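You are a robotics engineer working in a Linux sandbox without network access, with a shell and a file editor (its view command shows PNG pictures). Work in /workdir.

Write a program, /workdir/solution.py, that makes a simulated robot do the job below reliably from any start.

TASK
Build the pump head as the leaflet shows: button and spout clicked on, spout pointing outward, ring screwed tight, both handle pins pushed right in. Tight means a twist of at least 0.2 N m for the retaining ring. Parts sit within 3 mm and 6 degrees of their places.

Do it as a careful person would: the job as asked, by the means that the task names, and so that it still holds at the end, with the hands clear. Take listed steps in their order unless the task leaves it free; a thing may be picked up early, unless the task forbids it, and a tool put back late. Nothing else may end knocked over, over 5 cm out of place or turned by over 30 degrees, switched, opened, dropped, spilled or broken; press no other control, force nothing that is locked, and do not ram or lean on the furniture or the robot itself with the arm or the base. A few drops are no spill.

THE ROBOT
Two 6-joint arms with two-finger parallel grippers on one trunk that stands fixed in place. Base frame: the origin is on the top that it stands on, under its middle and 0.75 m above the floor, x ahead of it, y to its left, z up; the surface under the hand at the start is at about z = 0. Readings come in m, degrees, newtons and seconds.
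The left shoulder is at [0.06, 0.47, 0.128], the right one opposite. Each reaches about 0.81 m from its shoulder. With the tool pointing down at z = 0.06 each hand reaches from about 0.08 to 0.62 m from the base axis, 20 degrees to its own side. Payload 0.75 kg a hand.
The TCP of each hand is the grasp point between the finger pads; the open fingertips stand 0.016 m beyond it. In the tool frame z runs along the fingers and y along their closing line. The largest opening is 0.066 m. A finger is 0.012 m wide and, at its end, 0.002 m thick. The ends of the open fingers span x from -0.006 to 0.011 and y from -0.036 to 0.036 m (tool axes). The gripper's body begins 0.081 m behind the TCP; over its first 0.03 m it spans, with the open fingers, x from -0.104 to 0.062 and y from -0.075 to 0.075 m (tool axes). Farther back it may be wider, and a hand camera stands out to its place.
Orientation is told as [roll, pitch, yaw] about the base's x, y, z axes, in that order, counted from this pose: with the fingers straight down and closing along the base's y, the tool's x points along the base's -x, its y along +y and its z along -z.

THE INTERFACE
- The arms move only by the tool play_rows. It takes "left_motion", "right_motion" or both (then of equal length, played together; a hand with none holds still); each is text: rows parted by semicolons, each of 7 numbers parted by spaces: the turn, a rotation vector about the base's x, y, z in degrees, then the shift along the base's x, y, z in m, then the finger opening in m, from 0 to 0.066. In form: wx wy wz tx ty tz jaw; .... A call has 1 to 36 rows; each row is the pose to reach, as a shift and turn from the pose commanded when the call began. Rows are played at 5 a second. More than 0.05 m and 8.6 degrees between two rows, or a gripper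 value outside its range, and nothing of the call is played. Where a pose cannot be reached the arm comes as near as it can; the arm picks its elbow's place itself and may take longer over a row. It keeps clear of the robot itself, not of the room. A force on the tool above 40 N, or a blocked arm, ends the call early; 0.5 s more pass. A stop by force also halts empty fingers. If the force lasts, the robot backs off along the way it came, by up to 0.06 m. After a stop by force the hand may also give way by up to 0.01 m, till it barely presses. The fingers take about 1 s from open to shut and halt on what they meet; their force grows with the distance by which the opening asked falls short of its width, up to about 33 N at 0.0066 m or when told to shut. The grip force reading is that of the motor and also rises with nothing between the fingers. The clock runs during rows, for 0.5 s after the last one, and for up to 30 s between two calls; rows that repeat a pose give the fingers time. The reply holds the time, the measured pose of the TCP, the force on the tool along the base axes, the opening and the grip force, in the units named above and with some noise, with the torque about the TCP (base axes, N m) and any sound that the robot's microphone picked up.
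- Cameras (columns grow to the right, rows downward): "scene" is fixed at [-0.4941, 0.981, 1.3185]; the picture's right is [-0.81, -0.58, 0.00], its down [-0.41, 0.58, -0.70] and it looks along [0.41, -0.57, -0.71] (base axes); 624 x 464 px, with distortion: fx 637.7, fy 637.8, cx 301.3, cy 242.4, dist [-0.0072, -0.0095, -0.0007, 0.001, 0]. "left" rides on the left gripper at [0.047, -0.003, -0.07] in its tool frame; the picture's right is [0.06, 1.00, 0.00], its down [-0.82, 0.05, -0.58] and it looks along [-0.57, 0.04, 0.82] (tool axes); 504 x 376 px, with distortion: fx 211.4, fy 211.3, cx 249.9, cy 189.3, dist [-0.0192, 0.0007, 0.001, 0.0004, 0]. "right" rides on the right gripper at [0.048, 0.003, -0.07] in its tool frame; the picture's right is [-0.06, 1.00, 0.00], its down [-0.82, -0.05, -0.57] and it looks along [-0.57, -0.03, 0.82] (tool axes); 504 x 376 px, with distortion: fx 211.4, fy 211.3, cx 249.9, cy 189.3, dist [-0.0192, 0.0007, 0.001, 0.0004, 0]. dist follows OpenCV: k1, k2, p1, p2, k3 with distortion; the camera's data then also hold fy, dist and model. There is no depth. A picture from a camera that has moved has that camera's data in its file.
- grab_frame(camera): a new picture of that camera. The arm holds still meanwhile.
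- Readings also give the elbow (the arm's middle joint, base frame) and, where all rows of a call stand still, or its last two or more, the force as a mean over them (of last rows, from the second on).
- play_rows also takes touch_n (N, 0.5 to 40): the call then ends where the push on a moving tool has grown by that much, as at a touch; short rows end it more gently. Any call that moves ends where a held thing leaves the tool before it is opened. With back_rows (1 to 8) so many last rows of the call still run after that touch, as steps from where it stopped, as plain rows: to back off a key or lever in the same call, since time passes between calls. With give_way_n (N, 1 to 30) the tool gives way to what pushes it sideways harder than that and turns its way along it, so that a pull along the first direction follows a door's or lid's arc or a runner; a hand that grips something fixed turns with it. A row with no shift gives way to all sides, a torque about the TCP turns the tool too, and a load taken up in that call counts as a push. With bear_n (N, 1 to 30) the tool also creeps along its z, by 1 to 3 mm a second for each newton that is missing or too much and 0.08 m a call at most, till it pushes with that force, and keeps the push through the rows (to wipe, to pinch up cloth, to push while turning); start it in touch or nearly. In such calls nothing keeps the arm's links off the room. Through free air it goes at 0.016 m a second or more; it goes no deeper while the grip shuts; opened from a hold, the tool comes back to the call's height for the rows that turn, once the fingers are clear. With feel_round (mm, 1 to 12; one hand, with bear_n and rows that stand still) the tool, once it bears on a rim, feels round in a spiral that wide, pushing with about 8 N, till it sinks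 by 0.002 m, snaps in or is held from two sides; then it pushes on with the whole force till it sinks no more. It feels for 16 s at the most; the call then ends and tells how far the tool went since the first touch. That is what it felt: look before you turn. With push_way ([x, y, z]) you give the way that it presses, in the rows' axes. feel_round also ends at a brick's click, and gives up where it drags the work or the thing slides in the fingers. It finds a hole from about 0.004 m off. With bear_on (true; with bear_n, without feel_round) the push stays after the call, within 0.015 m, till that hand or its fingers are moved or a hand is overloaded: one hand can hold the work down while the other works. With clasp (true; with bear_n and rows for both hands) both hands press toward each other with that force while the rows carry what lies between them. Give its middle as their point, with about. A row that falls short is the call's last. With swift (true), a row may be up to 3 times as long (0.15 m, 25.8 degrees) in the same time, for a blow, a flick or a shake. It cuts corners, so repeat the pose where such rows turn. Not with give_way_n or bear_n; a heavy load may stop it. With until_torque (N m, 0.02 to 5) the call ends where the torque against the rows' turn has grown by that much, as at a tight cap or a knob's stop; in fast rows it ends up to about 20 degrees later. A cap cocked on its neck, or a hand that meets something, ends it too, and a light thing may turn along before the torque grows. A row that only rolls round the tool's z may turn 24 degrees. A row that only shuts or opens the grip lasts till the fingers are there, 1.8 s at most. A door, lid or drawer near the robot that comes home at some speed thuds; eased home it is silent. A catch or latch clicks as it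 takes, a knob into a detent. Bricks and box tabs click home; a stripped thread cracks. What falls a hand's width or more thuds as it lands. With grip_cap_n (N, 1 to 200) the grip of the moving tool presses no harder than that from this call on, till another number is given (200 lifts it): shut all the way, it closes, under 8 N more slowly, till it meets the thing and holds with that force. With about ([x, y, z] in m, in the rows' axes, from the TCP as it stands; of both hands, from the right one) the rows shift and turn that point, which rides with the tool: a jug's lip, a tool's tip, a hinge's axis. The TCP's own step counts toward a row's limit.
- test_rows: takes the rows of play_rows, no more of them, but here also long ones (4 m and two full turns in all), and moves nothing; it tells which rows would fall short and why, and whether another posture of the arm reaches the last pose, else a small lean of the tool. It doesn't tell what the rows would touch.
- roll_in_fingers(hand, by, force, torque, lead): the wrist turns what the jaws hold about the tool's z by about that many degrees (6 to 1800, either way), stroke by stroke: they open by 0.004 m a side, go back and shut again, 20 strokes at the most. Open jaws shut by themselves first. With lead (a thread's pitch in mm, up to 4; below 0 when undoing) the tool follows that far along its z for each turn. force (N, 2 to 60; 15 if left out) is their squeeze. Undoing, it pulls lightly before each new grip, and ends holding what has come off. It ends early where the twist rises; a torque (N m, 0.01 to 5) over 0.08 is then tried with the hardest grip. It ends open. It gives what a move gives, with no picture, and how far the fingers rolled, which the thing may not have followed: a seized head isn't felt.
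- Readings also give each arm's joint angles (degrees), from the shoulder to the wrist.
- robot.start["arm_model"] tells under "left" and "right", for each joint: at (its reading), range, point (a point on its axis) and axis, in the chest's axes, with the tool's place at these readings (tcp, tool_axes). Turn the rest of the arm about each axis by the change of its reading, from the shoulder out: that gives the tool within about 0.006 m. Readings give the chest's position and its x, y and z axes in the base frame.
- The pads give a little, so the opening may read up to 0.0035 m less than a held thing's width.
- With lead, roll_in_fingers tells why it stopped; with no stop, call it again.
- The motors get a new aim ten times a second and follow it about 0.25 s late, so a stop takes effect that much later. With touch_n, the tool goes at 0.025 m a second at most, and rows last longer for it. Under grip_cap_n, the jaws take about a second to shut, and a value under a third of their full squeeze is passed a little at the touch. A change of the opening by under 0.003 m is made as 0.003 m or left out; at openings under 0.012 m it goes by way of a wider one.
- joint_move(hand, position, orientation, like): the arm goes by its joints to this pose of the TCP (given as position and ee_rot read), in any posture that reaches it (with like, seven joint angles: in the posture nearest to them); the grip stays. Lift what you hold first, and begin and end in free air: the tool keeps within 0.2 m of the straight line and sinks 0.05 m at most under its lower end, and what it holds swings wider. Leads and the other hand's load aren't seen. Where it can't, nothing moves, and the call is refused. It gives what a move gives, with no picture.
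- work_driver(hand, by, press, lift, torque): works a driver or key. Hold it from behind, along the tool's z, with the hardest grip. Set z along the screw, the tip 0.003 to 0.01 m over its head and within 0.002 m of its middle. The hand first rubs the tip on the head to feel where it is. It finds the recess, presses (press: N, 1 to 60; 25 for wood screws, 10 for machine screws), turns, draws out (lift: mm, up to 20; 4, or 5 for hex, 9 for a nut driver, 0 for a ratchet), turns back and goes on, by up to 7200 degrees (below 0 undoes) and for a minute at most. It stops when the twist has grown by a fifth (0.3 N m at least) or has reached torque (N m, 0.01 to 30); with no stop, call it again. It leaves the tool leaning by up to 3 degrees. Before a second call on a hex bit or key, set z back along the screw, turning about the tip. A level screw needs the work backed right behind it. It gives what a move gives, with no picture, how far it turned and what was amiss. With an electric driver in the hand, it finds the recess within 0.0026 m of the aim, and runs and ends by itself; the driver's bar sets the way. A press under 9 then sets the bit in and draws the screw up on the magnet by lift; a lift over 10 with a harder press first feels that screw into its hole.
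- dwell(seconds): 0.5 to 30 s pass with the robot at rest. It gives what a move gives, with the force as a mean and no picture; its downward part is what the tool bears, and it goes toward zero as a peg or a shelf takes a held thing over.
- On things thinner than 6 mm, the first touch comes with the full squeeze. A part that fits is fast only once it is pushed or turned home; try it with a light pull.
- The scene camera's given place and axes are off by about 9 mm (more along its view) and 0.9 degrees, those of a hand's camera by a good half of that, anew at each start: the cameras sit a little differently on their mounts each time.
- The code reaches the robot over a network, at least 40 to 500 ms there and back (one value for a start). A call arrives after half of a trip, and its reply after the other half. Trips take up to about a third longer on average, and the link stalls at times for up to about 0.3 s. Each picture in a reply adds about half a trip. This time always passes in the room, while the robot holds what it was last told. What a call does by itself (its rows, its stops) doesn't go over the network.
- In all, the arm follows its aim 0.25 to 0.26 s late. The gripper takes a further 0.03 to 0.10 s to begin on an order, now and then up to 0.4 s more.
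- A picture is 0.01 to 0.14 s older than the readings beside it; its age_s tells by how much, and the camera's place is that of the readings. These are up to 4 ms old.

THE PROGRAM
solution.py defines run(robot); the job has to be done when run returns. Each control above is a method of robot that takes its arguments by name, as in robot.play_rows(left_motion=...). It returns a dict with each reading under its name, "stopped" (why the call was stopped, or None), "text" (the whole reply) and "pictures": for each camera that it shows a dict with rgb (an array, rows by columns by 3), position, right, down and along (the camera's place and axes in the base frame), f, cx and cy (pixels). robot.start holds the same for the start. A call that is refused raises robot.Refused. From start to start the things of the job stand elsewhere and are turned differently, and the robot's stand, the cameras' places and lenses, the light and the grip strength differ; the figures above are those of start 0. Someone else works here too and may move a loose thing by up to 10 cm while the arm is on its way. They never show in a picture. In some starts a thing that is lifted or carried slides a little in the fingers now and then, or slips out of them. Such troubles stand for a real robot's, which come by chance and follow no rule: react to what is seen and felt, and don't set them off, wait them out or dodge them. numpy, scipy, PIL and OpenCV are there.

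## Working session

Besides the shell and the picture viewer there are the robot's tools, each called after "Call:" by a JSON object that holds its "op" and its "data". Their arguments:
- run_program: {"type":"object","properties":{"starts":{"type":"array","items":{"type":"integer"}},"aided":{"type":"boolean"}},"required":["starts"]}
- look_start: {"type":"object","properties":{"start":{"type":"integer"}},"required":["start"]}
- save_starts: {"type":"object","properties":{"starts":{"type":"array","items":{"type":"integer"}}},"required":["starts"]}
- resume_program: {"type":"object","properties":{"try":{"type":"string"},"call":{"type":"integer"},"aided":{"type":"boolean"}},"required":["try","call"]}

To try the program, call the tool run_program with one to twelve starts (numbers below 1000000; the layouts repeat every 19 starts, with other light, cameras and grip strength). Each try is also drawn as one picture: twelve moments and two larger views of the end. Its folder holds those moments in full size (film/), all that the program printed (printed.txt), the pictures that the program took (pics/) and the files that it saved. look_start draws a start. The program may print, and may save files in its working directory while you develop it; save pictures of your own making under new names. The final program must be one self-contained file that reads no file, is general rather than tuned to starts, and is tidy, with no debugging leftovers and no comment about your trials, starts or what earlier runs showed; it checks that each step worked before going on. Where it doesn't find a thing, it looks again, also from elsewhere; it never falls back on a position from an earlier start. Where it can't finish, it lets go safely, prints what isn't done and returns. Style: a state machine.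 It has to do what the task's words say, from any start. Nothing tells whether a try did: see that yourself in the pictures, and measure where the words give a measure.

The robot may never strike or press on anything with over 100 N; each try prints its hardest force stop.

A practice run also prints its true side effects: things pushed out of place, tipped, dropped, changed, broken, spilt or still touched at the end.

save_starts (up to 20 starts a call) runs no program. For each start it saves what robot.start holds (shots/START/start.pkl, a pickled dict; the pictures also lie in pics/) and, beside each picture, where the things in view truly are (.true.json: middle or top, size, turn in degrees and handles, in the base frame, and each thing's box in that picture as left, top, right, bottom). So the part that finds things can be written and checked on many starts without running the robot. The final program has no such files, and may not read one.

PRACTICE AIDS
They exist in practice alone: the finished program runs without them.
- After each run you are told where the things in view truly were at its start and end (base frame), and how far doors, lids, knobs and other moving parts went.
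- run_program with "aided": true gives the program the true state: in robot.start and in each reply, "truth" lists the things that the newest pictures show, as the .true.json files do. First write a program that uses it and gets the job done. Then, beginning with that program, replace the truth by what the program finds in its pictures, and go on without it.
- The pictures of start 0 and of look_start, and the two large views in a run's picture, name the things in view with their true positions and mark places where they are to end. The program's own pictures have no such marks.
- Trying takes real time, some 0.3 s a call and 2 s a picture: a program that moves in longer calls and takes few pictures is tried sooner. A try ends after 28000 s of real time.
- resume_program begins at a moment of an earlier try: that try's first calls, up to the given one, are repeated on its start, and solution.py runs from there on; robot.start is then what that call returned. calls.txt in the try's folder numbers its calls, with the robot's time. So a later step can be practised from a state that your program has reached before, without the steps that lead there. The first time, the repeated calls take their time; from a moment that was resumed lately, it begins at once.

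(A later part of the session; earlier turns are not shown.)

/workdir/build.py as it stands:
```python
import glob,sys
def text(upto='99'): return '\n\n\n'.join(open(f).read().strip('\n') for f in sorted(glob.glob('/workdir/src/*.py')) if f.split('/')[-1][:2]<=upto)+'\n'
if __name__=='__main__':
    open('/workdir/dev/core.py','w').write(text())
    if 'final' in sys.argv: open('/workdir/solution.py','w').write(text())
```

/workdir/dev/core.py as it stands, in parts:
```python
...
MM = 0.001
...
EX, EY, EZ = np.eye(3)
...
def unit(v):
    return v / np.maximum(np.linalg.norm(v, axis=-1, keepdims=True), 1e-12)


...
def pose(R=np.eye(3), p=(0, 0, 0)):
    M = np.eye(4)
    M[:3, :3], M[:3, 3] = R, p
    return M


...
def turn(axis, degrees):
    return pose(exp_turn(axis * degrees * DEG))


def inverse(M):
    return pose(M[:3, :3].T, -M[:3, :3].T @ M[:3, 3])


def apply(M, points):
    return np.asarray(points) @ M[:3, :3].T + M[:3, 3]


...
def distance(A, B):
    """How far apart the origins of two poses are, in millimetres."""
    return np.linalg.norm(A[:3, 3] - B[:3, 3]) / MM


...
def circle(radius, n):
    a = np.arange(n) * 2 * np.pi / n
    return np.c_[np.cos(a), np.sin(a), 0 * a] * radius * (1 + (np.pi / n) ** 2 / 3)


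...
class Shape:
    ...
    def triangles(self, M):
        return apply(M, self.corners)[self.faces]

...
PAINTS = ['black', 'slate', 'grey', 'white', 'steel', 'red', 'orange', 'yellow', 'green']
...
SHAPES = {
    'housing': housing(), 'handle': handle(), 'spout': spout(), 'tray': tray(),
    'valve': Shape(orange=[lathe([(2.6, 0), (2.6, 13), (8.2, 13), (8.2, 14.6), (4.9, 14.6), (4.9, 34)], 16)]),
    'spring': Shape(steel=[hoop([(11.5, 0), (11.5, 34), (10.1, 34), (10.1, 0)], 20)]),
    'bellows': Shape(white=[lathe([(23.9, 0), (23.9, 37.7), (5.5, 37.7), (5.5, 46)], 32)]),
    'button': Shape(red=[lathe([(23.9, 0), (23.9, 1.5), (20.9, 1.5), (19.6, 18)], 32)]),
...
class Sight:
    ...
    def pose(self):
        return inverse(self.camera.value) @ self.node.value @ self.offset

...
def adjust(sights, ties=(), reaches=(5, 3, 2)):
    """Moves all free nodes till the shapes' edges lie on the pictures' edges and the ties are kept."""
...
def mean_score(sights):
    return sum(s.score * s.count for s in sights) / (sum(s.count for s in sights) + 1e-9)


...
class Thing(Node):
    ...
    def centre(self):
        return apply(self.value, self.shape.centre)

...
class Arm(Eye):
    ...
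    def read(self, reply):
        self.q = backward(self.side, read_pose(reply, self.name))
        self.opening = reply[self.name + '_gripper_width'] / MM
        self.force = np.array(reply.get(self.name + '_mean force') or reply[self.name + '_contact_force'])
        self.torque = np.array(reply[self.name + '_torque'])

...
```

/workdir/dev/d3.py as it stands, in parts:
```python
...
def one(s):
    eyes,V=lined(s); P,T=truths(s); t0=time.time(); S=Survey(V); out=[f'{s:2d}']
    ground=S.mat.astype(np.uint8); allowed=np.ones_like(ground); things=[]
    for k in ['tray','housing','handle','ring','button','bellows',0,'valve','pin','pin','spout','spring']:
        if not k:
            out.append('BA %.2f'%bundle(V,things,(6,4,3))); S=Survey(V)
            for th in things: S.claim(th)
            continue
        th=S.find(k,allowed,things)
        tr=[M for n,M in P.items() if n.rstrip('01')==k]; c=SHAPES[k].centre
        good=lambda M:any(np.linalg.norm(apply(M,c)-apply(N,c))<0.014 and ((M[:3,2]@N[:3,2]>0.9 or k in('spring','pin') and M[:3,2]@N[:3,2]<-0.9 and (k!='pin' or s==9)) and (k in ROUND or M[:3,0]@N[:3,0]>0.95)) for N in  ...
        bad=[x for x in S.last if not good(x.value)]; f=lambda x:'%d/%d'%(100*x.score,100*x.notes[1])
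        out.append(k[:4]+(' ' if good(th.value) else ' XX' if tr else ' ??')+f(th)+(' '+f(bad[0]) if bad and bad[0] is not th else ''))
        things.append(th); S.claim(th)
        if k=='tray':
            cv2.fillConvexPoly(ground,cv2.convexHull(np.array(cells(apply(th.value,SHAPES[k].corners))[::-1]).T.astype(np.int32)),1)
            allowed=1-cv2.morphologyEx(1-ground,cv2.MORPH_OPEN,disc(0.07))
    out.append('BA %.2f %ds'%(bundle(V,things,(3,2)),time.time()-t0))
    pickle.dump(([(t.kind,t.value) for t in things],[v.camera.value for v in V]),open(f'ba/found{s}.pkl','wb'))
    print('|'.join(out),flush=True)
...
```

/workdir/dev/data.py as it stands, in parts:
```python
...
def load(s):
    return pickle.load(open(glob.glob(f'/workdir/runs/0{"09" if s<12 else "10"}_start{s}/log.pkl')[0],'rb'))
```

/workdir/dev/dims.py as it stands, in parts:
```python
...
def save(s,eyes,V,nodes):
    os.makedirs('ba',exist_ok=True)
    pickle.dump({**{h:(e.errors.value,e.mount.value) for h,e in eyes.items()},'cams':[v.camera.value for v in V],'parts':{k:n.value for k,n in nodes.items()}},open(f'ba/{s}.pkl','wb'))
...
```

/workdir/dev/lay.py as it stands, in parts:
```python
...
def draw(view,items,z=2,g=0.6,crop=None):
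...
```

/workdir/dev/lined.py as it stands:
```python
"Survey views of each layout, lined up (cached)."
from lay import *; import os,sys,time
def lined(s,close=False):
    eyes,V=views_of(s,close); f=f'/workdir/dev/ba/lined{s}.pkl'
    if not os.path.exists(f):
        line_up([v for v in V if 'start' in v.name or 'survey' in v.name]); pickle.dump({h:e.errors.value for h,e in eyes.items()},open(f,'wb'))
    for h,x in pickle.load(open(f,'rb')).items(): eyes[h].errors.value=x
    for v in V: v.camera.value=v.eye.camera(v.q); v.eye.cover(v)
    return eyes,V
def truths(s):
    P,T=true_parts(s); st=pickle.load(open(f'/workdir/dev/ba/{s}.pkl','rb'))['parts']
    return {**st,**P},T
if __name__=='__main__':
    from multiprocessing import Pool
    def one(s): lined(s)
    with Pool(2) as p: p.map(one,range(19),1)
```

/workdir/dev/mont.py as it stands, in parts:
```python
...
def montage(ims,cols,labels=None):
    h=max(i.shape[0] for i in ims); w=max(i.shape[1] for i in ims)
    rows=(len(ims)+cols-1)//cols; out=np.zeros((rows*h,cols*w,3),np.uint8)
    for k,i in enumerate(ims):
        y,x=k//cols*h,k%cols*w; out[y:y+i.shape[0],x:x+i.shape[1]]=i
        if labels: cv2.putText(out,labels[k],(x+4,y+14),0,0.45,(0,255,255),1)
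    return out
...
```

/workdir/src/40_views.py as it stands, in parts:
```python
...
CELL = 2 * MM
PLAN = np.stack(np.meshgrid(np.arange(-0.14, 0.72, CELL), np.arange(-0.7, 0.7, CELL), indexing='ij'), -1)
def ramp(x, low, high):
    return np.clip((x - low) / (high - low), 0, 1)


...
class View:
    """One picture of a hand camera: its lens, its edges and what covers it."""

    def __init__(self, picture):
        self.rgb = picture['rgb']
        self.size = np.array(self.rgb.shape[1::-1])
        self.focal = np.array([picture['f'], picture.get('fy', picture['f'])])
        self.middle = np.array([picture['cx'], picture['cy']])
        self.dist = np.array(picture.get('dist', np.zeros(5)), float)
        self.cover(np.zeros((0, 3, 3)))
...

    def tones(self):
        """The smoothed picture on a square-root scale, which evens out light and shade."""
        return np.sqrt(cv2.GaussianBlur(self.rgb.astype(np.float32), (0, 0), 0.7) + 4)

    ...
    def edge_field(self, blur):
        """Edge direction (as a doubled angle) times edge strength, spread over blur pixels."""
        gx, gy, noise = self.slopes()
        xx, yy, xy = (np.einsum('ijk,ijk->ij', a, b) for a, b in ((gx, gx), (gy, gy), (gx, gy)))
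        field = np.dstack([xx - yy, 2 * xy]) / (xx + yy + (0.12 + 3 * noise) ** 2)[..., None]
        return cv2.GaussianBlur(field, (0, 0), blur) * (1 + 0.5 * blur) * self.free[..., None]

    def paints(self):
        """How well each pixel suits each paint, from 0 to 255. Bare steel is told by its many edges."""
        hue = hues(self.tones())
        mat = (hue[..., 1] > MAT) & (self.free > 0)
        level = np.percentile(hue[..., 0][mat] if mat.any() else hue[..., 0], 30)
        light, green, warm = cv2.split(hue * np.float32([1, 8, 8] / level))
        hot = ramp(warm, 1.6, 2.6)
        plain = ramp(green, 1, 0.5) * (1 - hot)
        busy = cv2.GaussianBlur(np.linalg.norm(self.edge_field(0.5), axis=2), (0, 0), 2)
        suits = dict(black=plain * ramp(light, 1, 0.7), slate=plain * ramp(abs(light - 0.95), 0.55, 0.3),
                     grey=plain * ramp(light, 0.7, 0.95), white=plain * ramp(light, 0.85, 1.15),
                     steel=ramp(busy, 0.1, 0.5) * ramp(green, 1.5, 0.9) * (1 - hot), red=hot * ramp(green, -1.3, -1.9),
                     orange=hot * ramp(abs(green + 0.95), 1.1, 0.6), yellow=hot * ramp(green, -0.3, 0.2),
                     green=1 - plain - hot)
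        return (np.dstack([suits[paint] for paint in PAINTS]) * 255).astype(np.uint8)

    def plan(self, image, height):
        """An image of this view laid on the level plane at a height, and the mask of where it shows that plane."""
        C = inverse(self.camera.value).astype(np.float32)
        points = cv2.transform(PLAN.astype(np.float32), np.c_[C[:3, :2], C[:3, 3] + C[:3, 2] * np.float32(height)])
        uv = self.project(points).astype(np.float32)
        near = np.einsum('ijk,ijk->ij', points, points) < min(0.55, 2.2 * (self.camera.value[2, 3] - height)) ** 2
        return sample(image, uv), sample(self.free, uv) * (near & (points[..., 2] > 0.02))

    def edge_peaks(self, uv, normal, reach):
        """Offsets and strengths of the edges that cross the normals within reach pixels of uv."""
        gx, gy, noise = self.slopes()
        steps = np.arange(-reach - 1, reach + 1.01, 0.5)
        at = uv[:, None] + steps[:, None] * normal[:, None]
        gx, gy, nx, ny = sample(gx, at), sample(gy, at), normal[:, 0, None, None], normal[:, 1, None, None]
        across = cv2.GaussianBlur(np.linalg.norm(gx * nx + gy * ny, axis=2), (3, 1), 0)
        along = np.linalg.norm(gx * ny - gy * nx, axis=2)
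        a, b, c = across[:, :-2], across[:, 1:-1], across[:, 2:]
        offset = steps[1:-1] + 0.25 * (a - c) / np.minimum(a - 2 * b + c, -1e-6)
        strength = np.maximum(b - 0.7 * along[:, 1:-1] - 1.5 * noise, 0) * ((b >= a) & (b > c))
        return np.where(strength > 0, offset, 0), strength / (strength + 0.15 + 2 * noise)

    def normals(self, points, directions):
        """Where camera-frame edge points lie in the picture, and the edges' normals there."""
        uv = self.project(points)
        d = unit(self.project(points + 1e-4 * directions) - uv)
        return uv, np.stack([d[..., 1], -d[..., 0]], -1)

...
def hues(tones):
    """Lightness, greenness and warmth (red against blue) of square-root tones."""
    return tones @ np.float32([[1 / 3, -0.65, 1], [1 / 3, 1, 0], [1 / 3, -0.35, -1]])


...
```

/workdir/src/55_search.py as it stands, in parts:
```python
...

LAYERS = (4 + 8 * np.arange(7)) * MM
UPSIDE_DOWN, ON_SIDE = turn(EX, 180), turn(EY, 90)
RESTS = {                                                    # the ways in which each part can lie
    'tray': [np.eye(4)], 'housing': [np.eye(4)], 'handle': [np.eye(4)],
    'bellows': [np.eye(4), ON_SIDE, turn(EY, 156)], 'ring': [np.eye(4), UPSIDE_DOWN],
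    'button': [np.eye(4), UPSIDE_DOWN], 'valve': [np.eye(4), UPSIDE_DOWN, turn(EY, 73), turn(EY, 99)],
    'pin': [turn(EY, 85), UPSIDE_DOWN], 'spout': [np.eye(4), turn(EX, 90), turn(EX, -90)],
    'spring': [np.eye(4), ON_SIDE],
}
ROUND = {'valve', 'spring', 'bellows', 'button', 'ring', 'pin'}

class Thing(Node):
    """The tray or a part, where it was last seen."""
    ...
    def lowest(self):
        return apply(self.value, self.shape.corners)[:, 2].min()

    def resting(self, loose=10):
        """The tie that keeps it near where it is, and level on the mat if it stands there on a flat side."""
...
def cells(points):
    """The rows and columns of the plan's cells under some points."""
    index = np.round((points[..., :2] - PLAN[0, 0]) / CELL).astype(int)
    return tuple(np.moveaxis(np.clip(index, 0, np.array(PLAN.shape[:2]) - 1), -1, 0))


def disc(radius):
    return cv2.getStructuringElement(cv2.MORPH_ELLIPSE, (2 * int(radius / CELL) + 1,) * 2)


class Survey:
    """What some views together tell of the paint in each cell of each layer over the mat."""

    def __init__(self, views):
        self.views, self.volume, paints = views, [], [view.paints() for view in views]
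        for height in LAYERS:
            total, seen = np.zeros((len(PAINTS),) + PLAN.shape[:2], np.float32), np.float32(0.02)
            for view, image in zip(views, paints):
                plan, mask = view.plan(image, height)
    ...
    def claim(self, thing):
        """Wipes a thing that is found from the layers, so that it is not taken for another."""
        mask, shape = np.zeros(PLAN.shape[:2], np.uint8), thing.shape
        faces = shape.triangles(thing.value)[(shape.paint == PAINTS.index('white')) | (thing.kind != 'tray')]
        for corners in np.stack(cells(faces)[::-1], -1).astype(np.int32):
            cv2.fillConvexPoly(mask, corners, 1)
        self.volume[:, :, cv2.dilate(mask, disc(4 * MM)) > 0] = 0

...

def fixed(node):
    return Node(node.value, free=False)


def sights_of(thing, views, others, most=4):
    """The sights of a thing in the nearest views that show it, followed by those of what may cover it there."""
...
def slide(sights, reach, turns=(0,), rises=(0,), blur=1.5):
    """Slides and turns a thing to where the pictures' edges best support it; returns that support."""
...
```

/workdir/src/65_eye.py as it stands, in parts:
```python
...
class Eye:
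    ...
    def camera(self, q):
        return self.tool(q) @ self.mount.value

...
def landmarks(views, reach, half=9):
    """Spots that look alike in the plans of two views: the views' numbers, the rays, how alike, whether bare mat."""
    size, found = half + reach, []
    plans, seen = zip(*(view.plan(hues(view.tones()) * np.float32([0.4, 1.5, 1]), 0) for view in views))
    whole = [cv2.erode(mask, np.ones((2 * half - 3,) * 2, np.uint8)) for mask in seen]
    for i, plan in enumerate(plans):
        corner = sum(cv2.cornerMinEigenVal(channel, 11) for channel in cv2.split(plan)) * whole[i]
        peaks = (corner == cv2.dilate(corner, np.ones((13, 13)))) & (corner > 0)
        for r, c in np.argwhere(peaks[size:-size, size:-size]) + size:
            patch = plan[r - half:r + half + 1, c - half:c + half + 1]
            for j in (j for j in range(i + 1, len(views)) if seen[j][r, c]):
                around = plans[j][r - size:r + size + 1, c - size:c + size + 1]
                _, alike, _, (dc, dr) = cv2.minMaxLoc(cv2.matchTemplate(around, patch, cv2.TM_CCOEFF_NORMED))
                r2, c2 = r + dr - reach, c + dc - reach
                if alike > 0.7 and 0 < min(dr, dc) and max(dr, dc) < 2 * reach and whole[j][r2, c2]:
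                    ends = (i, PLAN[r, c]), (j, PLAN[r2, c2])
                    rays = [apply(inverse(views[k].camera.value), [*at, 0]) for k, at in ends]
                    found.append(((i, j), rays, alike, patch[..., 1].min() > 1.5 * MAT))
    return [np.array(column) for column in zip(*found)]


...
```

```bash
cd /workdir && export OMP_NUM_THREADS=1 OPENBLAS_NUM_THREADS=1 && python3 - <<'E'
p='src/40_views.py'; s=open(p).read()
a=s.index('    """One picture of a hand camera'); b=s.index("    def tones(self)")
s=s[:a]+'''    """One picture of a hand camera, freed of its distortion, with its edges and what covers it."""

    def __init__(self, picture):
        self.size = np.array(picture['rgb'].shape[1::-1])
        self.focal = np.array([picture['f'], picture.get('fy', picture['f'])])
        self.middle = np.array([picture['cx'], picture['cy']])
        self.lens = np.vstack([np.c_[np.diag(self.focal), self.middle], EZ])
        maps = cv2.initUndistortRectifyMap(self.lens, np.array(picture.get('dist', np.zeros(5)), float), None,
                                           self.lens, self.size.tolist(), cv2.CV_32FC1)
        self.rgb = cv2.remap(picture['rgb'], *maps, cv2.INTER_CUBIC, borderMode=cv2.BORDER_REPLICATE)
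        self.cover(np.zeros((0, 3, 3)))

    def cover(self, triangles):
        """Notes the camera-frame triangles of the hand, and masks them in the picture."""
        self.covers, self.free = triangles, self.beside(triangles)
        View.edge_field.cache_clear()

    def beside(self, triangles):
        """1 where the picture is clear of some camera-frame triangles and of its own border, else 0."""
        mask = np.ones(self.rgb.shape[:2], np.uint8)
        for corners in self.project(triangles[triangles[..., 2].min(1) > 0.004]).clip(-4000, 4000).round():
            cv2.fillConvexPoly(mask, corners.astype(np.int32), 0)
        return cv2.erode(mask, np.ones((7, 7), np.uint8), borderValue=0, borderType=cv2.BORDER_CONSTANT)

    def project(self, points):
        return points[..., :2] / np.maximum(points[..., 2:], 1e-4) * self.focal + self.middle

    def inside(self, uv):
        return ((uv > 3) & (uv < self.size - 4)).all(-1)

    def nearness(self):
        """For each pixel, the steepness of its ray: 1 straight down, 0 for a level or rising ray."""
        x, y = (np.float32((np.arange(n) - c) / f) for n, c, f in zip(self.size, self.middle, self.focal))
        a, b, c = np.float32(-self.camera.value[2, :3])
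        return np.maximum(a * x + b * y[:, None] + c, 0) / np.sqrt(x ** 2 + y[:, None] ** 2 + 1)

'''+s[b:]
a=s.index("    def plan(self"); b=s.index("    def edge_peaks")
s=s[:a]+'''    def plan(self, image, height):
        """An image of this view, laid on the level plane at a height."""
        cell = np.array([[0, CELL, PLAN[0, 0, 0]], [CELL, 0, PLAN[0, 0, 1]], [0, 0, height], [0, 0, 1]])
        return cv2.warpPerspective(image, self.lens @ inverse(self.camera.value)[:3] @ cell, PLAN.shape[1::-1],
                                   flags=cv2.INTER_LINEAR | cv2.WARP_INVERSE_MAP)

'''+s[b:]
s=s.replace("    def paints(self):","    @functools.lru_cache(20)\n    def paints(self):")
s=s.replace("def nearness","def steepness")
open(p,'w').write(s)
p='src/65_eye.py'; s=open(p).read()
s=s.replace('''    plans, seen = zip(*(view.plan(hues(view.tones()) * np.float32([0.4, 1.5, 1]), 0) for view in views))
''','''    plans = [view.plan(hues(view.tones()) * np.float32([0.4, 1.5, 1]), 0) for view in views]
    seen = [view.plan(view.free * (view.steepness() > 0.5), 0) for view in views]
''')
open(p,'w').write(s)
p='src/55_search.py'; s=open(p).read()
a=s.index("class Survey:"); b=s.index("def fixed(node)")
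s=s[:a]+'''def footprint(thing):
    """1 in the plan's cells under a thing, else 0."""
    outline = cv2.convexHull(np.stack(cells(apply(thing.value, thing.shape.corners))[::-1], 1).astype(np.int32))
    return cv2.fillConvexPoly(np.zeros(PLAN.shape[:2], np.uint8), outline, 1)


def layers(views, paints, known, heights=LAYERS):
    """How well each cell of each layer suits each of the paints, by all views in which no known thing hides it."""
    total = np.zeros((len(heights),) + PLAN.shape[:2] + (len(paints) + 1,), np.float32)
    for view in views:
        C = inverse(view.camera.value)
        hiding = [t.shape.triangles(C @ t.value)[(t.shape.paint == PAINTS.index('white')) | (t.kind != 'tray')]
                  for t in known]
        weight = view.beside(np.vstack([view.covers] + hiding)) * ramp(view.steepness(), 0.45, 1) ** 2
        image = np.dstack([view.paints()[..., paints] * weight[..., None], 255 * weight])
        for layer, height in zip(total, heights):
            layer += view.plan(image, height)
    return total[..., :-1] / (total[..., -1:] + 10)


def guesses(kind, views, known, allowed, count=3):
    """For each way to lie, the poses at which a part's paints best fill its shape and end at its outline."""
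    shape = SHAPES[kind]
    paints, paint = np.unique(shape.paint[shape.dot_face], return_inverse=True)
    volume = layers(views, paints, known)
    steps = np.array(volume.strides) // volume.itemsize
    likely = (volume[..., np.bincount(paint).argmax()] > 0.35).any(0).astype(np.uint8)
    places = cv2.dilate(likely, disc(0.04 if kind in ('handle', 'ring', 'spout') else 0.01)) & allowed
    stride = 4 if kind == 'tray' else 2 if shape.radius > 0.02 else 1
    rows, columns = np.array(np.nonzero(places[::stride, ::stride])) * stride
    raised = sum((footprint(t)[rows, columns] for t in known if t.kind == 'tray'), 0 * rows)
    spots = np.c_[PLAN[rows, columns], raised * 8 * MM]
    flat = np.c_[raised, rows, columns] @ steps[:3]
    for rest in RESTS[kind] if len(rows) else []:
        spins, poses, scores = 1 if kind in ROUND and abs(rest[2, 2]) > 0.99 else 24, [], []
        for yaw in np.arange(spins) * 360 / spins:
            M = turn(EZ, yaw) @ rest
            M[:3, 3] = -apply(M, shape.centre) * [1, 1, 0] - apply(M, shape.corners)[:, 2].min() * EZ
            inner = apply(M, shape.dots)
            halo = inner + 7 * MM * unit(shape.normals[shape.dot_face] @ M[:3, :3].T * [1, 1, 0])
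            clear = np.flatnonzero(cKDTree(inner[:, :2]).query(halo[:, :2])[0] > 5 * MM)
            filled = []
            for points, k in ((inner, np.arange(0, 400, 3)), (halo, clear[::2])):
                layer = np.abs(points[k, 2:] - LAYERS[:-1]).argmin(1)
                offsets = np.c_[layer, np.round(points[k, :2] / CELL).astype(int), paint[k]] @ steps
                filled.append(volume.take(flat[:, None] + offsets, mode='clip').mean(1))
            poses.append(M)
            scores.append(filled[0] - 0.8 * filled[1])
        scores, yaws = np.array(scores), np.arange(spins) * 360 / spins
        for _ in range(count * (1 if spins == 1 else 2)):
            i, j = np.unravel_index(scores.argmax(), scores.shape)
            yield scores[i, j], pose(p=spots[j]) @ poses[i]
            alike = abs((yaws - yaws[i] + 180) % 360 - 180) < 40
            scores[np.ix_(alike, np.linalg.norm(spots - spots[j], axis=1) < 0.6 * shape.radius)] = -1


def find(kind, views, known, allowed):
    """The likeliest place of a part, tried against the pictures' edges; None if there is none."""
    tried, things = [], []
    for filling, M in guesses(kind, views, known, allowed):
        sights = sights_of(Thing(kind, M), views, known)
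        if sights:
            tried.append((slide(sights, 6), filling, sights))
    for support, filling, sights in sorted(tried, key=lambda t: -t[0] - 0.3 * t[1])[:5]:
        thing = sights[0].node
        adjust(sights, [thing.resting()])
        thing.score = mean_score(sights)
        thing.notes = support, filling
        things.append((thing.score + 0.3 * filling, thing))
    find.last = [t for _, t in sorted(things, key=lambda t: -t[0])]
    return max(things, key=lambda t: t[0])[1] if things else None


'''+s[b:]
s=s.replace("LAYERS = (4 + 8 * np.arange(7)) * MM","LAYERS = (4 + 8 * np.arange(7)) * MM")
open(p,'w').write(s)
E
python3 build.py && cd dev && python3 - <<'E'
s=open('d3.py').read()
s=s.replace(" S=Survey(V); out"," out").replace("S.mat.astype(np.uint8)","(layers(V,[8],[],[0])[0,...,0]>0.5).astype(np.uint8)").replace("; S=Survey(V)\n            for th in things: S.claim(th)","").replace("S.find(k,allowed,things)","find(k,V,things,allowed)").replace("S.last","find.last").replace("; S.claim(th)","")
s=s.replace("cv2.fillConvexPoly(ground,cv2.convexHull(np.array(cells(apply(th.value,SHAPES[k].corners))[::-1]).T.astype(np.int32)),1)","ground|=footprint(th)")
s=s.replace("        th=find(","        if k=='spring': np.save(f'/tmp/steel{s}.npy',layers(V,[4],things,[0.02])[0,...,0]*(0.3+0.7*allowed))\n        th=find(")
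open('d3.py','w').write(s)
E
time python3 d3.py 0 1 2 3 6 9 11 12; python3 -c "
from lined import *
ims=[]
for s in (0,1,2,3,6,9):
    im=cv2.cvtColor(np.uint8(np.load(f'/tmp/steel{s}.npy')*255),8); r,c=cells(truths(s)[0]['spring'][:3,3]); cv2.circle(im,(int(c),int(r)),14,(0,0,255)); ims.append(im[::-1,::-1])
cv2.imwrite('/workdir/v/a.png',montage(ims,2))"
```

```text
 1|tray 58/75 45/65|hous 29/55 28/54|hand 67/76 42/46|ring 67/77 43/72|butt 61/67 35/62|bell 59/66 46/73|BA 0.58|valv 53/78 24/75|pin XX27/59|pin XX27/53|spou XX25/38|spri 52/37 31/76|BA 0.55 11s
 0|tray 52/74 38/65|hous 37/59 32/58|hand 61/67 36/44|ring 75/83 47/79|butt 48/76 29/66|bell 65/59 41/71|BA 0.58|valv 54/79 28/79|pin XX29/55|pin XX24/52|spou 55/47 17/45|spri XX20/74|BA 0.56 12s
 2|tray 52/76 36/70|hous 45/57 37/59|hand 57/76 34/50|ring 77/83 45/76|butt 68/73 33/70|bell XX73/61|BA 0.59|valv 59/71 29/62|pin XX31/44|pin XX37/35|spou 65/54 33/48|spri 59/40 34/65|BA 0.58 11s
 3|tray 47/74 35/66|hous 32/46 28/45|hand 56/75 35/50|ring 62/52 44/43|butt 53/76 34/71|bell XX57/75|BA 0.54|valv 63/82 28/84|pin XX30/52|pin XX26/44|spou XX30/42|spri 54/51 23/66|BA 0.51 11s
 6|tray 57/76 44/68|hous 37/55 30/54|hand 54/78 33/50|ring 71/61 48/57|butt 62/78 30/73|bell 53/60 46/77|BA 0.57|valv 53/80 19/81|pin XX29/54|pin XX32/45|spou 47/47 38/50|spri 49/38 24/67|BA 0.55 11s
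 9|tray ??56/66|hous 35/58 34/61|hand 49/71 37/45|ring 48/79 33/72|butt 65/67 34/63|bell 63/51 52/64|BA 0.55|valv 63/81 37/82|pin XX33/43|pin XX33/31|spou 50/60 33/48|spri 61/41 16/74|BA 0.55 11s
11|tray 59/73 43/68|hous 31/56 29/59|hand 55/75 33/49|ring 62/65 46/56|butt 57/63 37/61|bell XX63/77|BA 0.53|valv 63/83 29/80|pin XX32/52|pin XX31/54|spou 56/46 29/38|spri 63/44 29/70|BA 0.52 12s
12|tray 56/76 45/69|hous 47/57 40/56|hand 62/72 38/46|ring 80/71 49/68|butt 70/78 32/70|bell XX74/72|BA 0.62|valv ??66/86|pin XX32/56|pin XX31/56|spou 57/39 20/44|spri ??64/40|BA 0.61 11s
real	0m51.359s
user	1m40.758s
sys	0m0.822s
```

View /workdir/v/a.png

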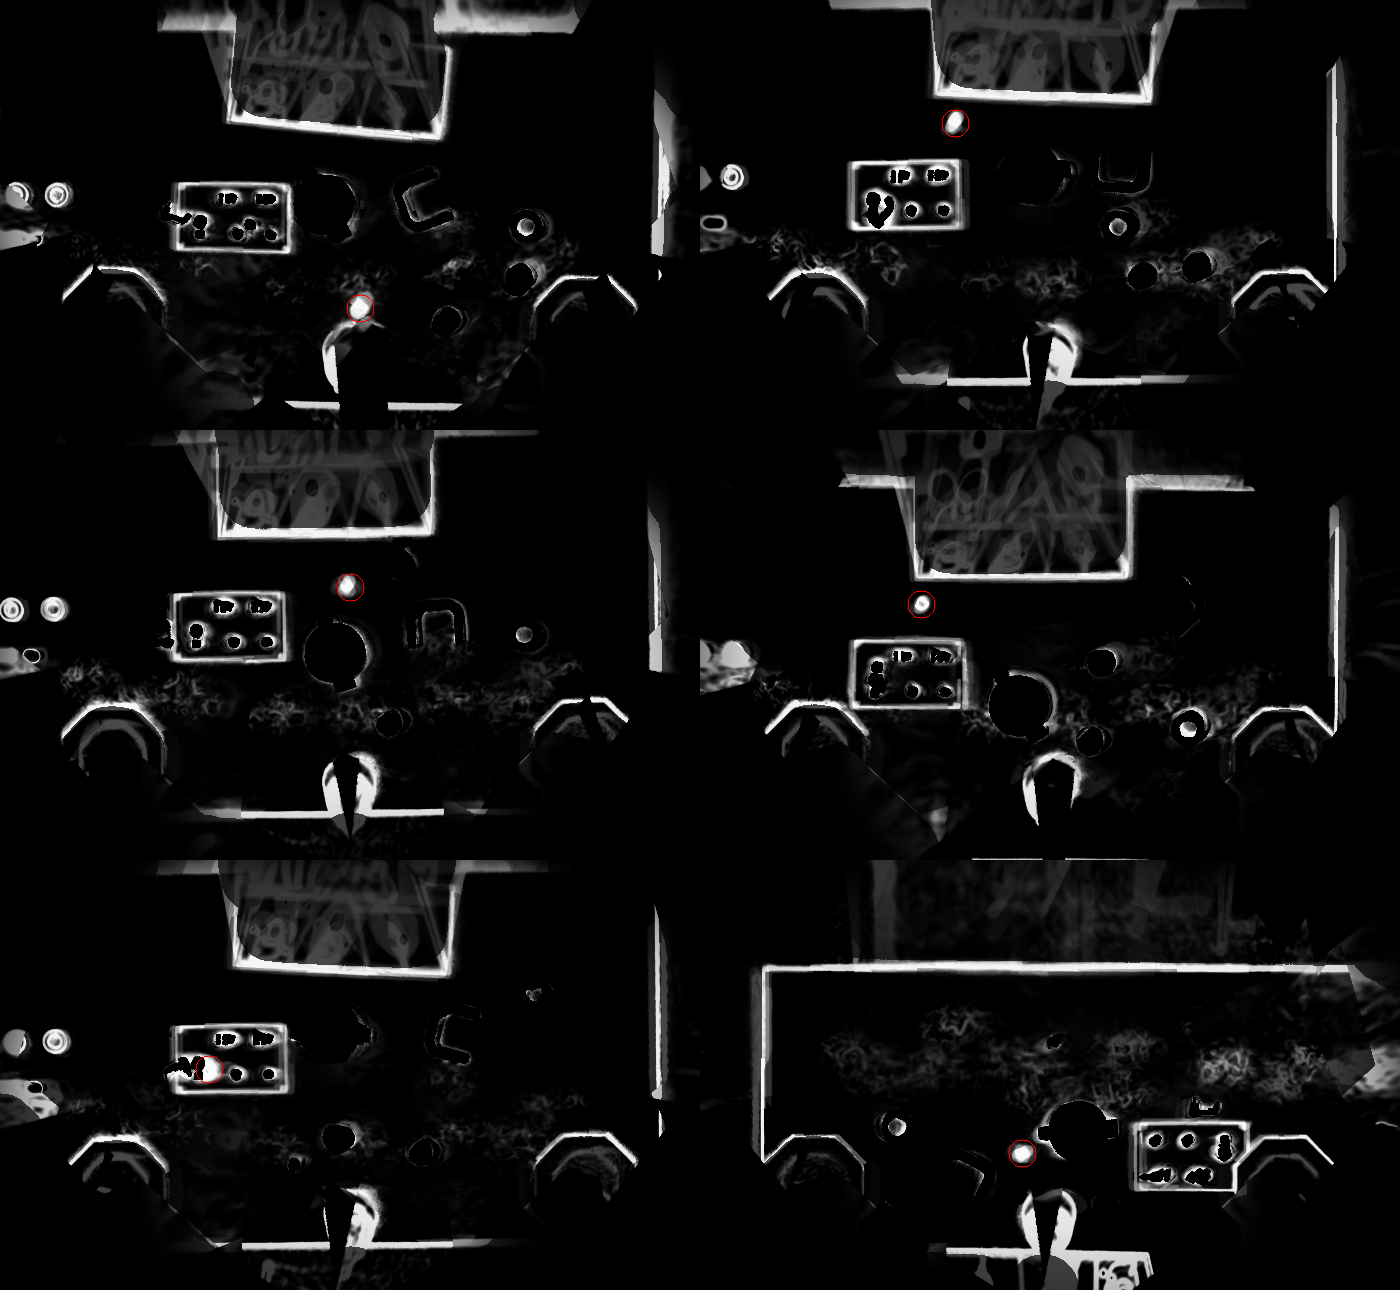

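```bash
cd /workdir && export OMP_NUM_THREADS=1 OPENBLAS_NUM_THREADS=1 && python3 - <<'E'
p='src/55_search.py'; s=open(p).read()
s=s.replace("'pin': [turn(EY, 85), UPSIDE_DOWN]","'pin': [ON_SIDE, turn(EY, 80), UPSIDE_DOWN]")
s=s.replace("halo = inner + 7 * MM * unit","halo = inner + 9 * MM * unit").replace("[0] > 5 * MM)","[0] > 7 * MM)")
s=s.replace("    return total[..., :-1] / (total[..., -1:] + 10)","    return (total[..., :-1] + 3) / (total[..., -1:] + 10)")
s=s.replace("def guesses(kind, views, known, allowed, count=3):","def guesses(kind, views, known, allowed):")
s=s.replace("for _ in range(count * (1 if spins == 1 else 2)):","for _ in range(6 if spins == 1 or shape.radius > 0.04 else 14):")
s=s.replace("% 360 - 180) < 40","% 360 - 180) < 25")
s=s.replace("slide(sights, 6)","slide(sights, 6, rises=(0, 3) if kind in ('pin', 'spout') else (0,))")
s=s.replace("things.append((thing.score + 0.3 * filling, thing))","things.append((thing.score + 0.2 * filling - 0.3 * ramp(abs(thing.lowest() / MM - 5), 6.5, 12), thing))").replace("-t[0] - 0.3 * t[1])[:5]","-t[0] - 0.2 * t[1])[:6]")
s=s.replace('''def guesses(''','''def open_ground(views, known):
    """1 in the cells that are not under the robot, the leaflet or anything else large and unknown."""
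    blocked = (layers(views, [PAINTS.index('green')], [], [0])[0, ..., 0] < 0.5).astype(np.uint8)
    for thing in known:
        blocked &= 1 - footprint(thing)
    blocked = cv2.morphologyEx(blocked, cv2.MORPH_OPEN, np.ones((61, 61), np.uint8))
    for x, y, radius in ROBOT:
        blocked[np.hypot(*(PLAN - [x, y]).T).T < radius] = 1
    return 1 - blocked


def guesses(''')
s=s.replace("ROUND = {","ROBOT = [(0, 0, 0.05), (0.045, 0.47, 0.105), (0.045, -0.47, 0.105)]   # its three feet: x, y, radius\nROUND = {")
open(p,'w').write(s)
s=open('dev/d3.py').read()
s=s.replace("allowed=1-cv2.morphologyEx(1-ground,cv2.MORPH_OPEN,disc(0.07))","allowed=cv2.erode(open_ground(V,things),disc(0.01))")
s=s.replace("        if k=='spring': np.save(f'/tmp/steel{s}.npy',layers(V,[4],things,[0.02])[0,...,0]*(0.3+0.7*allowed))\n","")
s=s.replace("    pickle.dump(([","    np.save(f'/tmp/ground{s}.npy',layers(V,[8],[],[0])[0,...,0]*0.5+0.5*open_ground(V,things))\n    pickle.dump(([")
open('dev/d3.py','w').write(s)
E
python3 build.py && cd dev; time python3 d3.py;  python3 -c "
from lined import *
ims=[np.uint8(np.load(f'/tmp/ground{s}.npy')*255)[::-1,::-1,None].repeat(3,2) for s in (0,1,7,9)]
cv2.imwrite('/workdir/v/a.png',montage(ims,2))"
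```

```text
 1|tray 58/90 45/87|hous 29/71 28/69|hand 67/80 42/48|ring 67/80 43/76|butt 61/69 35/63|bell 59/72 41/77|BA 0.58|valv 54/80 24/80|pin XX49/45|pin XX41/40|spou 53/36 22/49|spri 52/41 31/80|BA 0.57 13s
 0|tray 52/91 38/88|hous 37/76 32/75|hand 61/72 36/48|ring 75/84 47/81|butt 48/79 29/71|bell 65/66 37/72|BA 0.58|valv 52/81 28/81|pin XX49/42|pin XX43/42|spou 55/49 23/33|spri 53/37 28/61|BA 0.57 14s
 2|tray 52/94 36/92|hous 45/77 37/77|hand 57/81 34/52|ring 77/86 45/80|butt 68/75 33/72|bell 65/63 66/68|BA 0.60|valv 63/75 27/67|pin XX28/50|pin XX34/40|spou 65/63 23/49|spri 61/44 29/67|BA 0.59 12s
 3|tray 47/91 35/88|hous 32/59 28/61|hand 56/78 35/52|ring 62/56 44/49|butt 53/79 34/74|bell 57/76 59/75|BA 0.54|valv 63/85 28/86|pin XX49/47|pin XX30/39|spou 47/41 30/41|spri 54/57 23/70|BA 0.54 12s
 5|tray 60/94 45/92|hous 39/74 33/76|hand 61/76 40/51|ring 76/85 41/81|butt 63/80 38/75|bell 56/67 40/74|BA 0.57|valv 58/84 30/87|pin XX36/46|pin XX39/37|spou 37/37 25/38|spri 56/42 39/66|BA 0.55 12s
 4|tray 57/89 42/90|hous 37/79 31/77|hand 54/89 31/54|ring 68/87 43/82|butt 63/80 32/76|bell 58/72 58/74|BA 0.58|valv 62/80 25/78|pin XX53/44|pin XX35/42|spou 60/63 24/34|spri 60/44 36/80|BA 0.58 12s
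 6|tray 57/92 44/89|hous 36/70 30/71|hand 54/84 33/54|ring 71/68 48/63|butt 62/80 30/75|bell 53/68 35/85|BA 0.57|valv 53/84 26/83|pin XX32/46|pin XX38/41|spou 47/52 38/50|spri 49/37 22/67|BA 0.55 13s
 7|tray 54/91 42/90|hous 33/66 32/66|hand 61/79 38/48|ring 71/84 47/83|butt 65/82 30/79|bell 74/80 72/82|BA 0.58|valv 65/80 31/82|pin XX23/51|pin XX20/61|spou 47/34 29/41|spri 53/42 35/65|BA 0.57 13s
 9|tray ??56/83|hous 35/77 34/78|hand 49/78 38/47|ring 48/82 33/77|butt 65/73 34/66|bell 63/58 43/60|BA 0.55|valv 62/84 37/83|pin XX42/36|pin XX45/34|spou 49/69 25/59|spri 61/46 31/66|BA 0.56 11s
 8|tray 58/86 44/85|hous 40/66 35/63|hand 62/78 41/48|ring 57/74 42/71|butt 62/79 42/79|bell 62/75 39/74|BA 0.60|valv 64/81 29/85|pin XX40/42|pin XX44/40|spou 50/49 21/49|spri 64/56 30/67|BA 0.60 13s
10|tray 52/90 40/91|hous 37/65 32/62|hand 60/73 36/50|ring 79/79 50/74|butt 56/81 29/75|bell 72/73 75/76|BA 0.59|valv 65/79 36/80|pin XX38/45|pin XX37/38|spou XX26/29|spri 62/53 29/65|BA 0.57 13s
11|tray 59/93 43/91|hous 31/75 29/76|hand 55/81 33/51|ring 62/71 45/63|butt 57/63 37/62|bell 53/77 61/81|BA 0.54|valv 63/84 27/83|pin XX39/47|pin XX46/38|spou 56/54 29/42|spri 63/49 31/56|BA 0.54 13s
12|tray 56/93 45/92|hous 47/73 40/74|hand 62/76 38/50|ring 80/75 49/72|butt 70/79 32/72|bell 70/68 74/78|BA 0.63|valv ??66/86|pin XX41/46|pin XX43/36|spou 58/41 26/31|spri ??67/44|BA 0.62 13s
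13|tray 60/88 43/87|hous 34/61 30/62|hand 50/78 35/53|ring 65/65 39/58|butt 58/90 41/83|bell XX70/87|BA 0.58|valv 61/90 35/89|pin XX45/47|pin XX47/40|spou 57/54 21/36|spri 58/51 27/68|BA 0.58 13s
14|tray 62/91 45/89|hous 41/76 40/73|hand 57/78 33/47|ring 71/79 48/75|butt 59/74 37/70|bell 59/68 37/73|BA 0.60|valv 65/85 33/86|pin XX39/41|pin XX40/37|spou 54/53 26/44|spri 61/38 39/65|BA 0.59 13s
15|tray 47/89 35/90|hous 27/74 26/74|hand 58/70 36/46|ring 71/82 46/77|butt 55/81 37/76|bell XX49/79|BA 0.53|valv ??42/88|pin XX29/46|pin XX40/39|spou 50/43 21/43|spri 43/43 31/30|BA 0.52 13s
16|tray 58/88 40/87|hous 40/71 36/71|hand 58/78 34/50|ring 64/78 41/71|butt 54/84 28/79|bell 63/66 76/73|BA 0.58|valv 60/89 32/88|pin XX40/44|pin XX32/42|spou 61/51 27/42|spri 61/48 30/65|BA 0.58 12s
17|tray 55/88 40/85|hous 36/70 31/69|hand 46/77 27/52|ring 56/68 38/63|butt 48/82 30/77|bell 43/63 42/65|BA 0.58|valv 60/78 21/74|pin XX32/44|pin XX54/44|spou 30/52 25/58|spri 59/42 35/65|BA 0.56 13s
18|tray 58/89 47/89|hous 43/68 40/67|hand 62/82 36/52|ring 59/73 45/68|butt 63/81 40/77|bell 66/78 53/85|BA 0.59|valv 69/80 30/76|pin XX58/44|pin XX41/40|spou XX23/31|spri 64/58 29/64|BA 0.60 12s
real	2m20.859s
user	4m28.711s
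sys	0m2.061s
```

View /workdir/v/a.png

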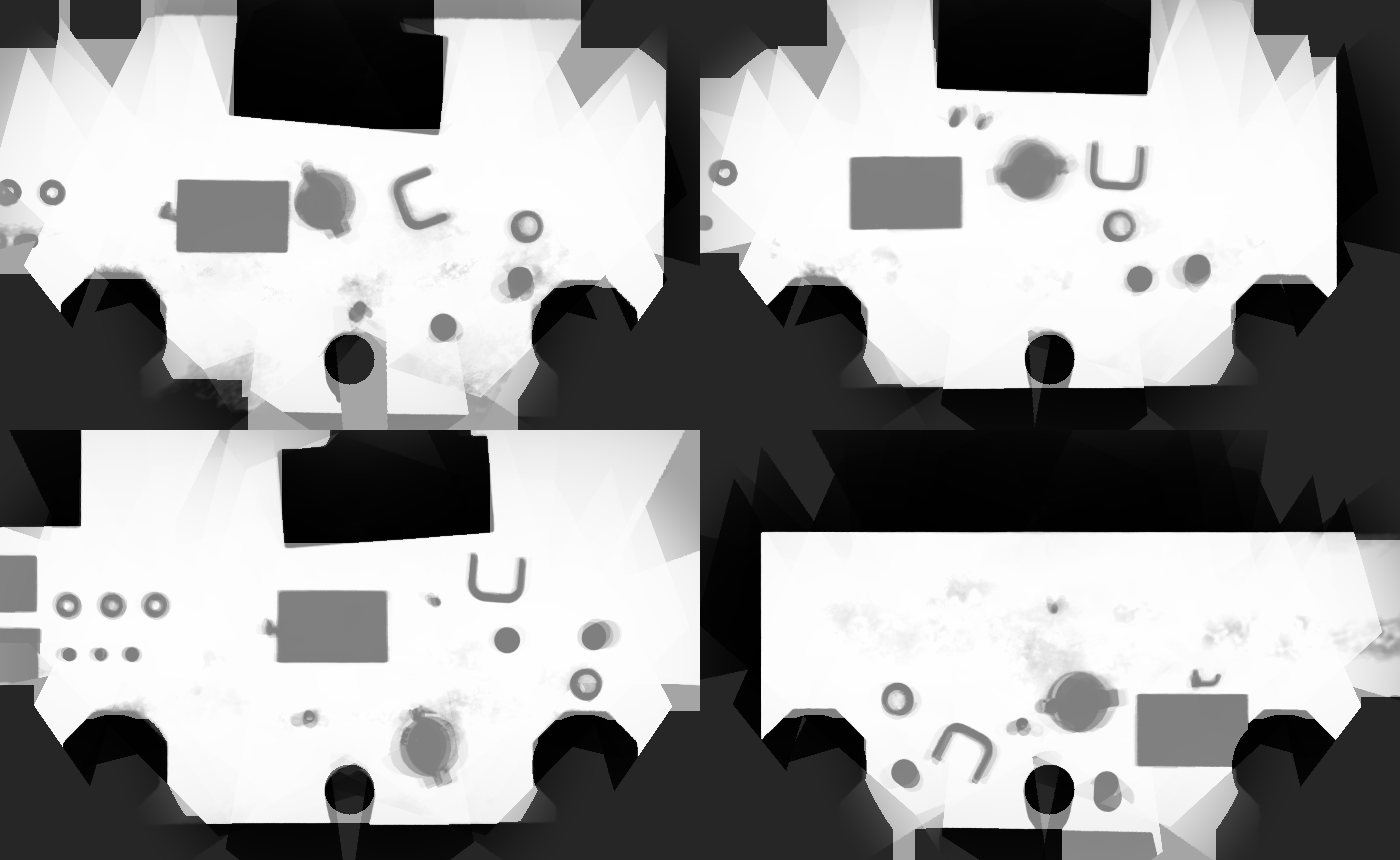

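```bash
cd /workdir/dev && export OMP_NUM_THREADS=1 OPENBLAS_NUM_THREADS=1 && cat > d4.py <<'E'
from lined import *
ims=[];lab=[]
for a in sys.argv[1:]:
    s,k=a.split(':'); s=int(s); eyes,V=lined(s); F,cams=pickle.load(open(f'ba/found{s}.pkl','rb')); P,T=truths(s)
    for v,C in zip(V,cams): v.camera.value=C
    things=[Thing(*f) for f in F]
    for th in things:
        if th.kind!=k: continue
        N=min([M for n,M in P.items() if n.rstrip('01')==k],key=lambda M:distance(M,th.value))
        print(a,(th.centre()-apply(N,th.shape.centre))/MM,th.value[:3,2],th.lowest()/MM)
        for o in sights_of(th,V,[])[:3]:
            z=90/(th.shape.radius/np.linalg.norm(o.camera.value[:3,3]-th.centre())*211)
            ims.append(draw(o.view,[(th.shape,th.value)],z,crop=(th.centre(),260))); lab.append(a)
cv2.imwrite('/workdir/v/a.png',montage(ims,6,lab))
E
python3 d4.py 1:pin 2:pin 7:pin 10:spout 18:spout 13:bellows 15:bellows
```

```text
1:pin [ 3.37  3.   -1.56] [-0.06 -0.99  0.14] 9.033941940735573
1:pin [2.99 2.27 0.13] [-0.01 -0.98  0.18] 10.972682272164585
2:pin [-0.16 -3.02  9.56] [-0. -0. -1.] 8.059771358341072
2:pin [-0.61  7.86 -2.83] [ 0.19 -0.97  0.14] 7.74885829450532
7:pin [ -6.66 -11.09  11.58] [ 0.  0. -1.] 10.07660299314797
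7:pin [-84.1  522.67  -5.96] [-0.74 -0.64  0.22] 4.384841682502442
10:spout [   8.12 -703.89  -19.05] [-0.71  0.7  -0.01] 0.2328145166962739
18:spout [  7.54   1.76 -12.31] [ 0.03 -1.   -0.01] 9.847512155754082
13:bellows [11.71  0.74 -1.45] [ 0.  0. -1.] -1.463654137051261
15:bellows [-2.2   0.15 -0.38] [-0.  0. -1.] -0.3858891020545874
```

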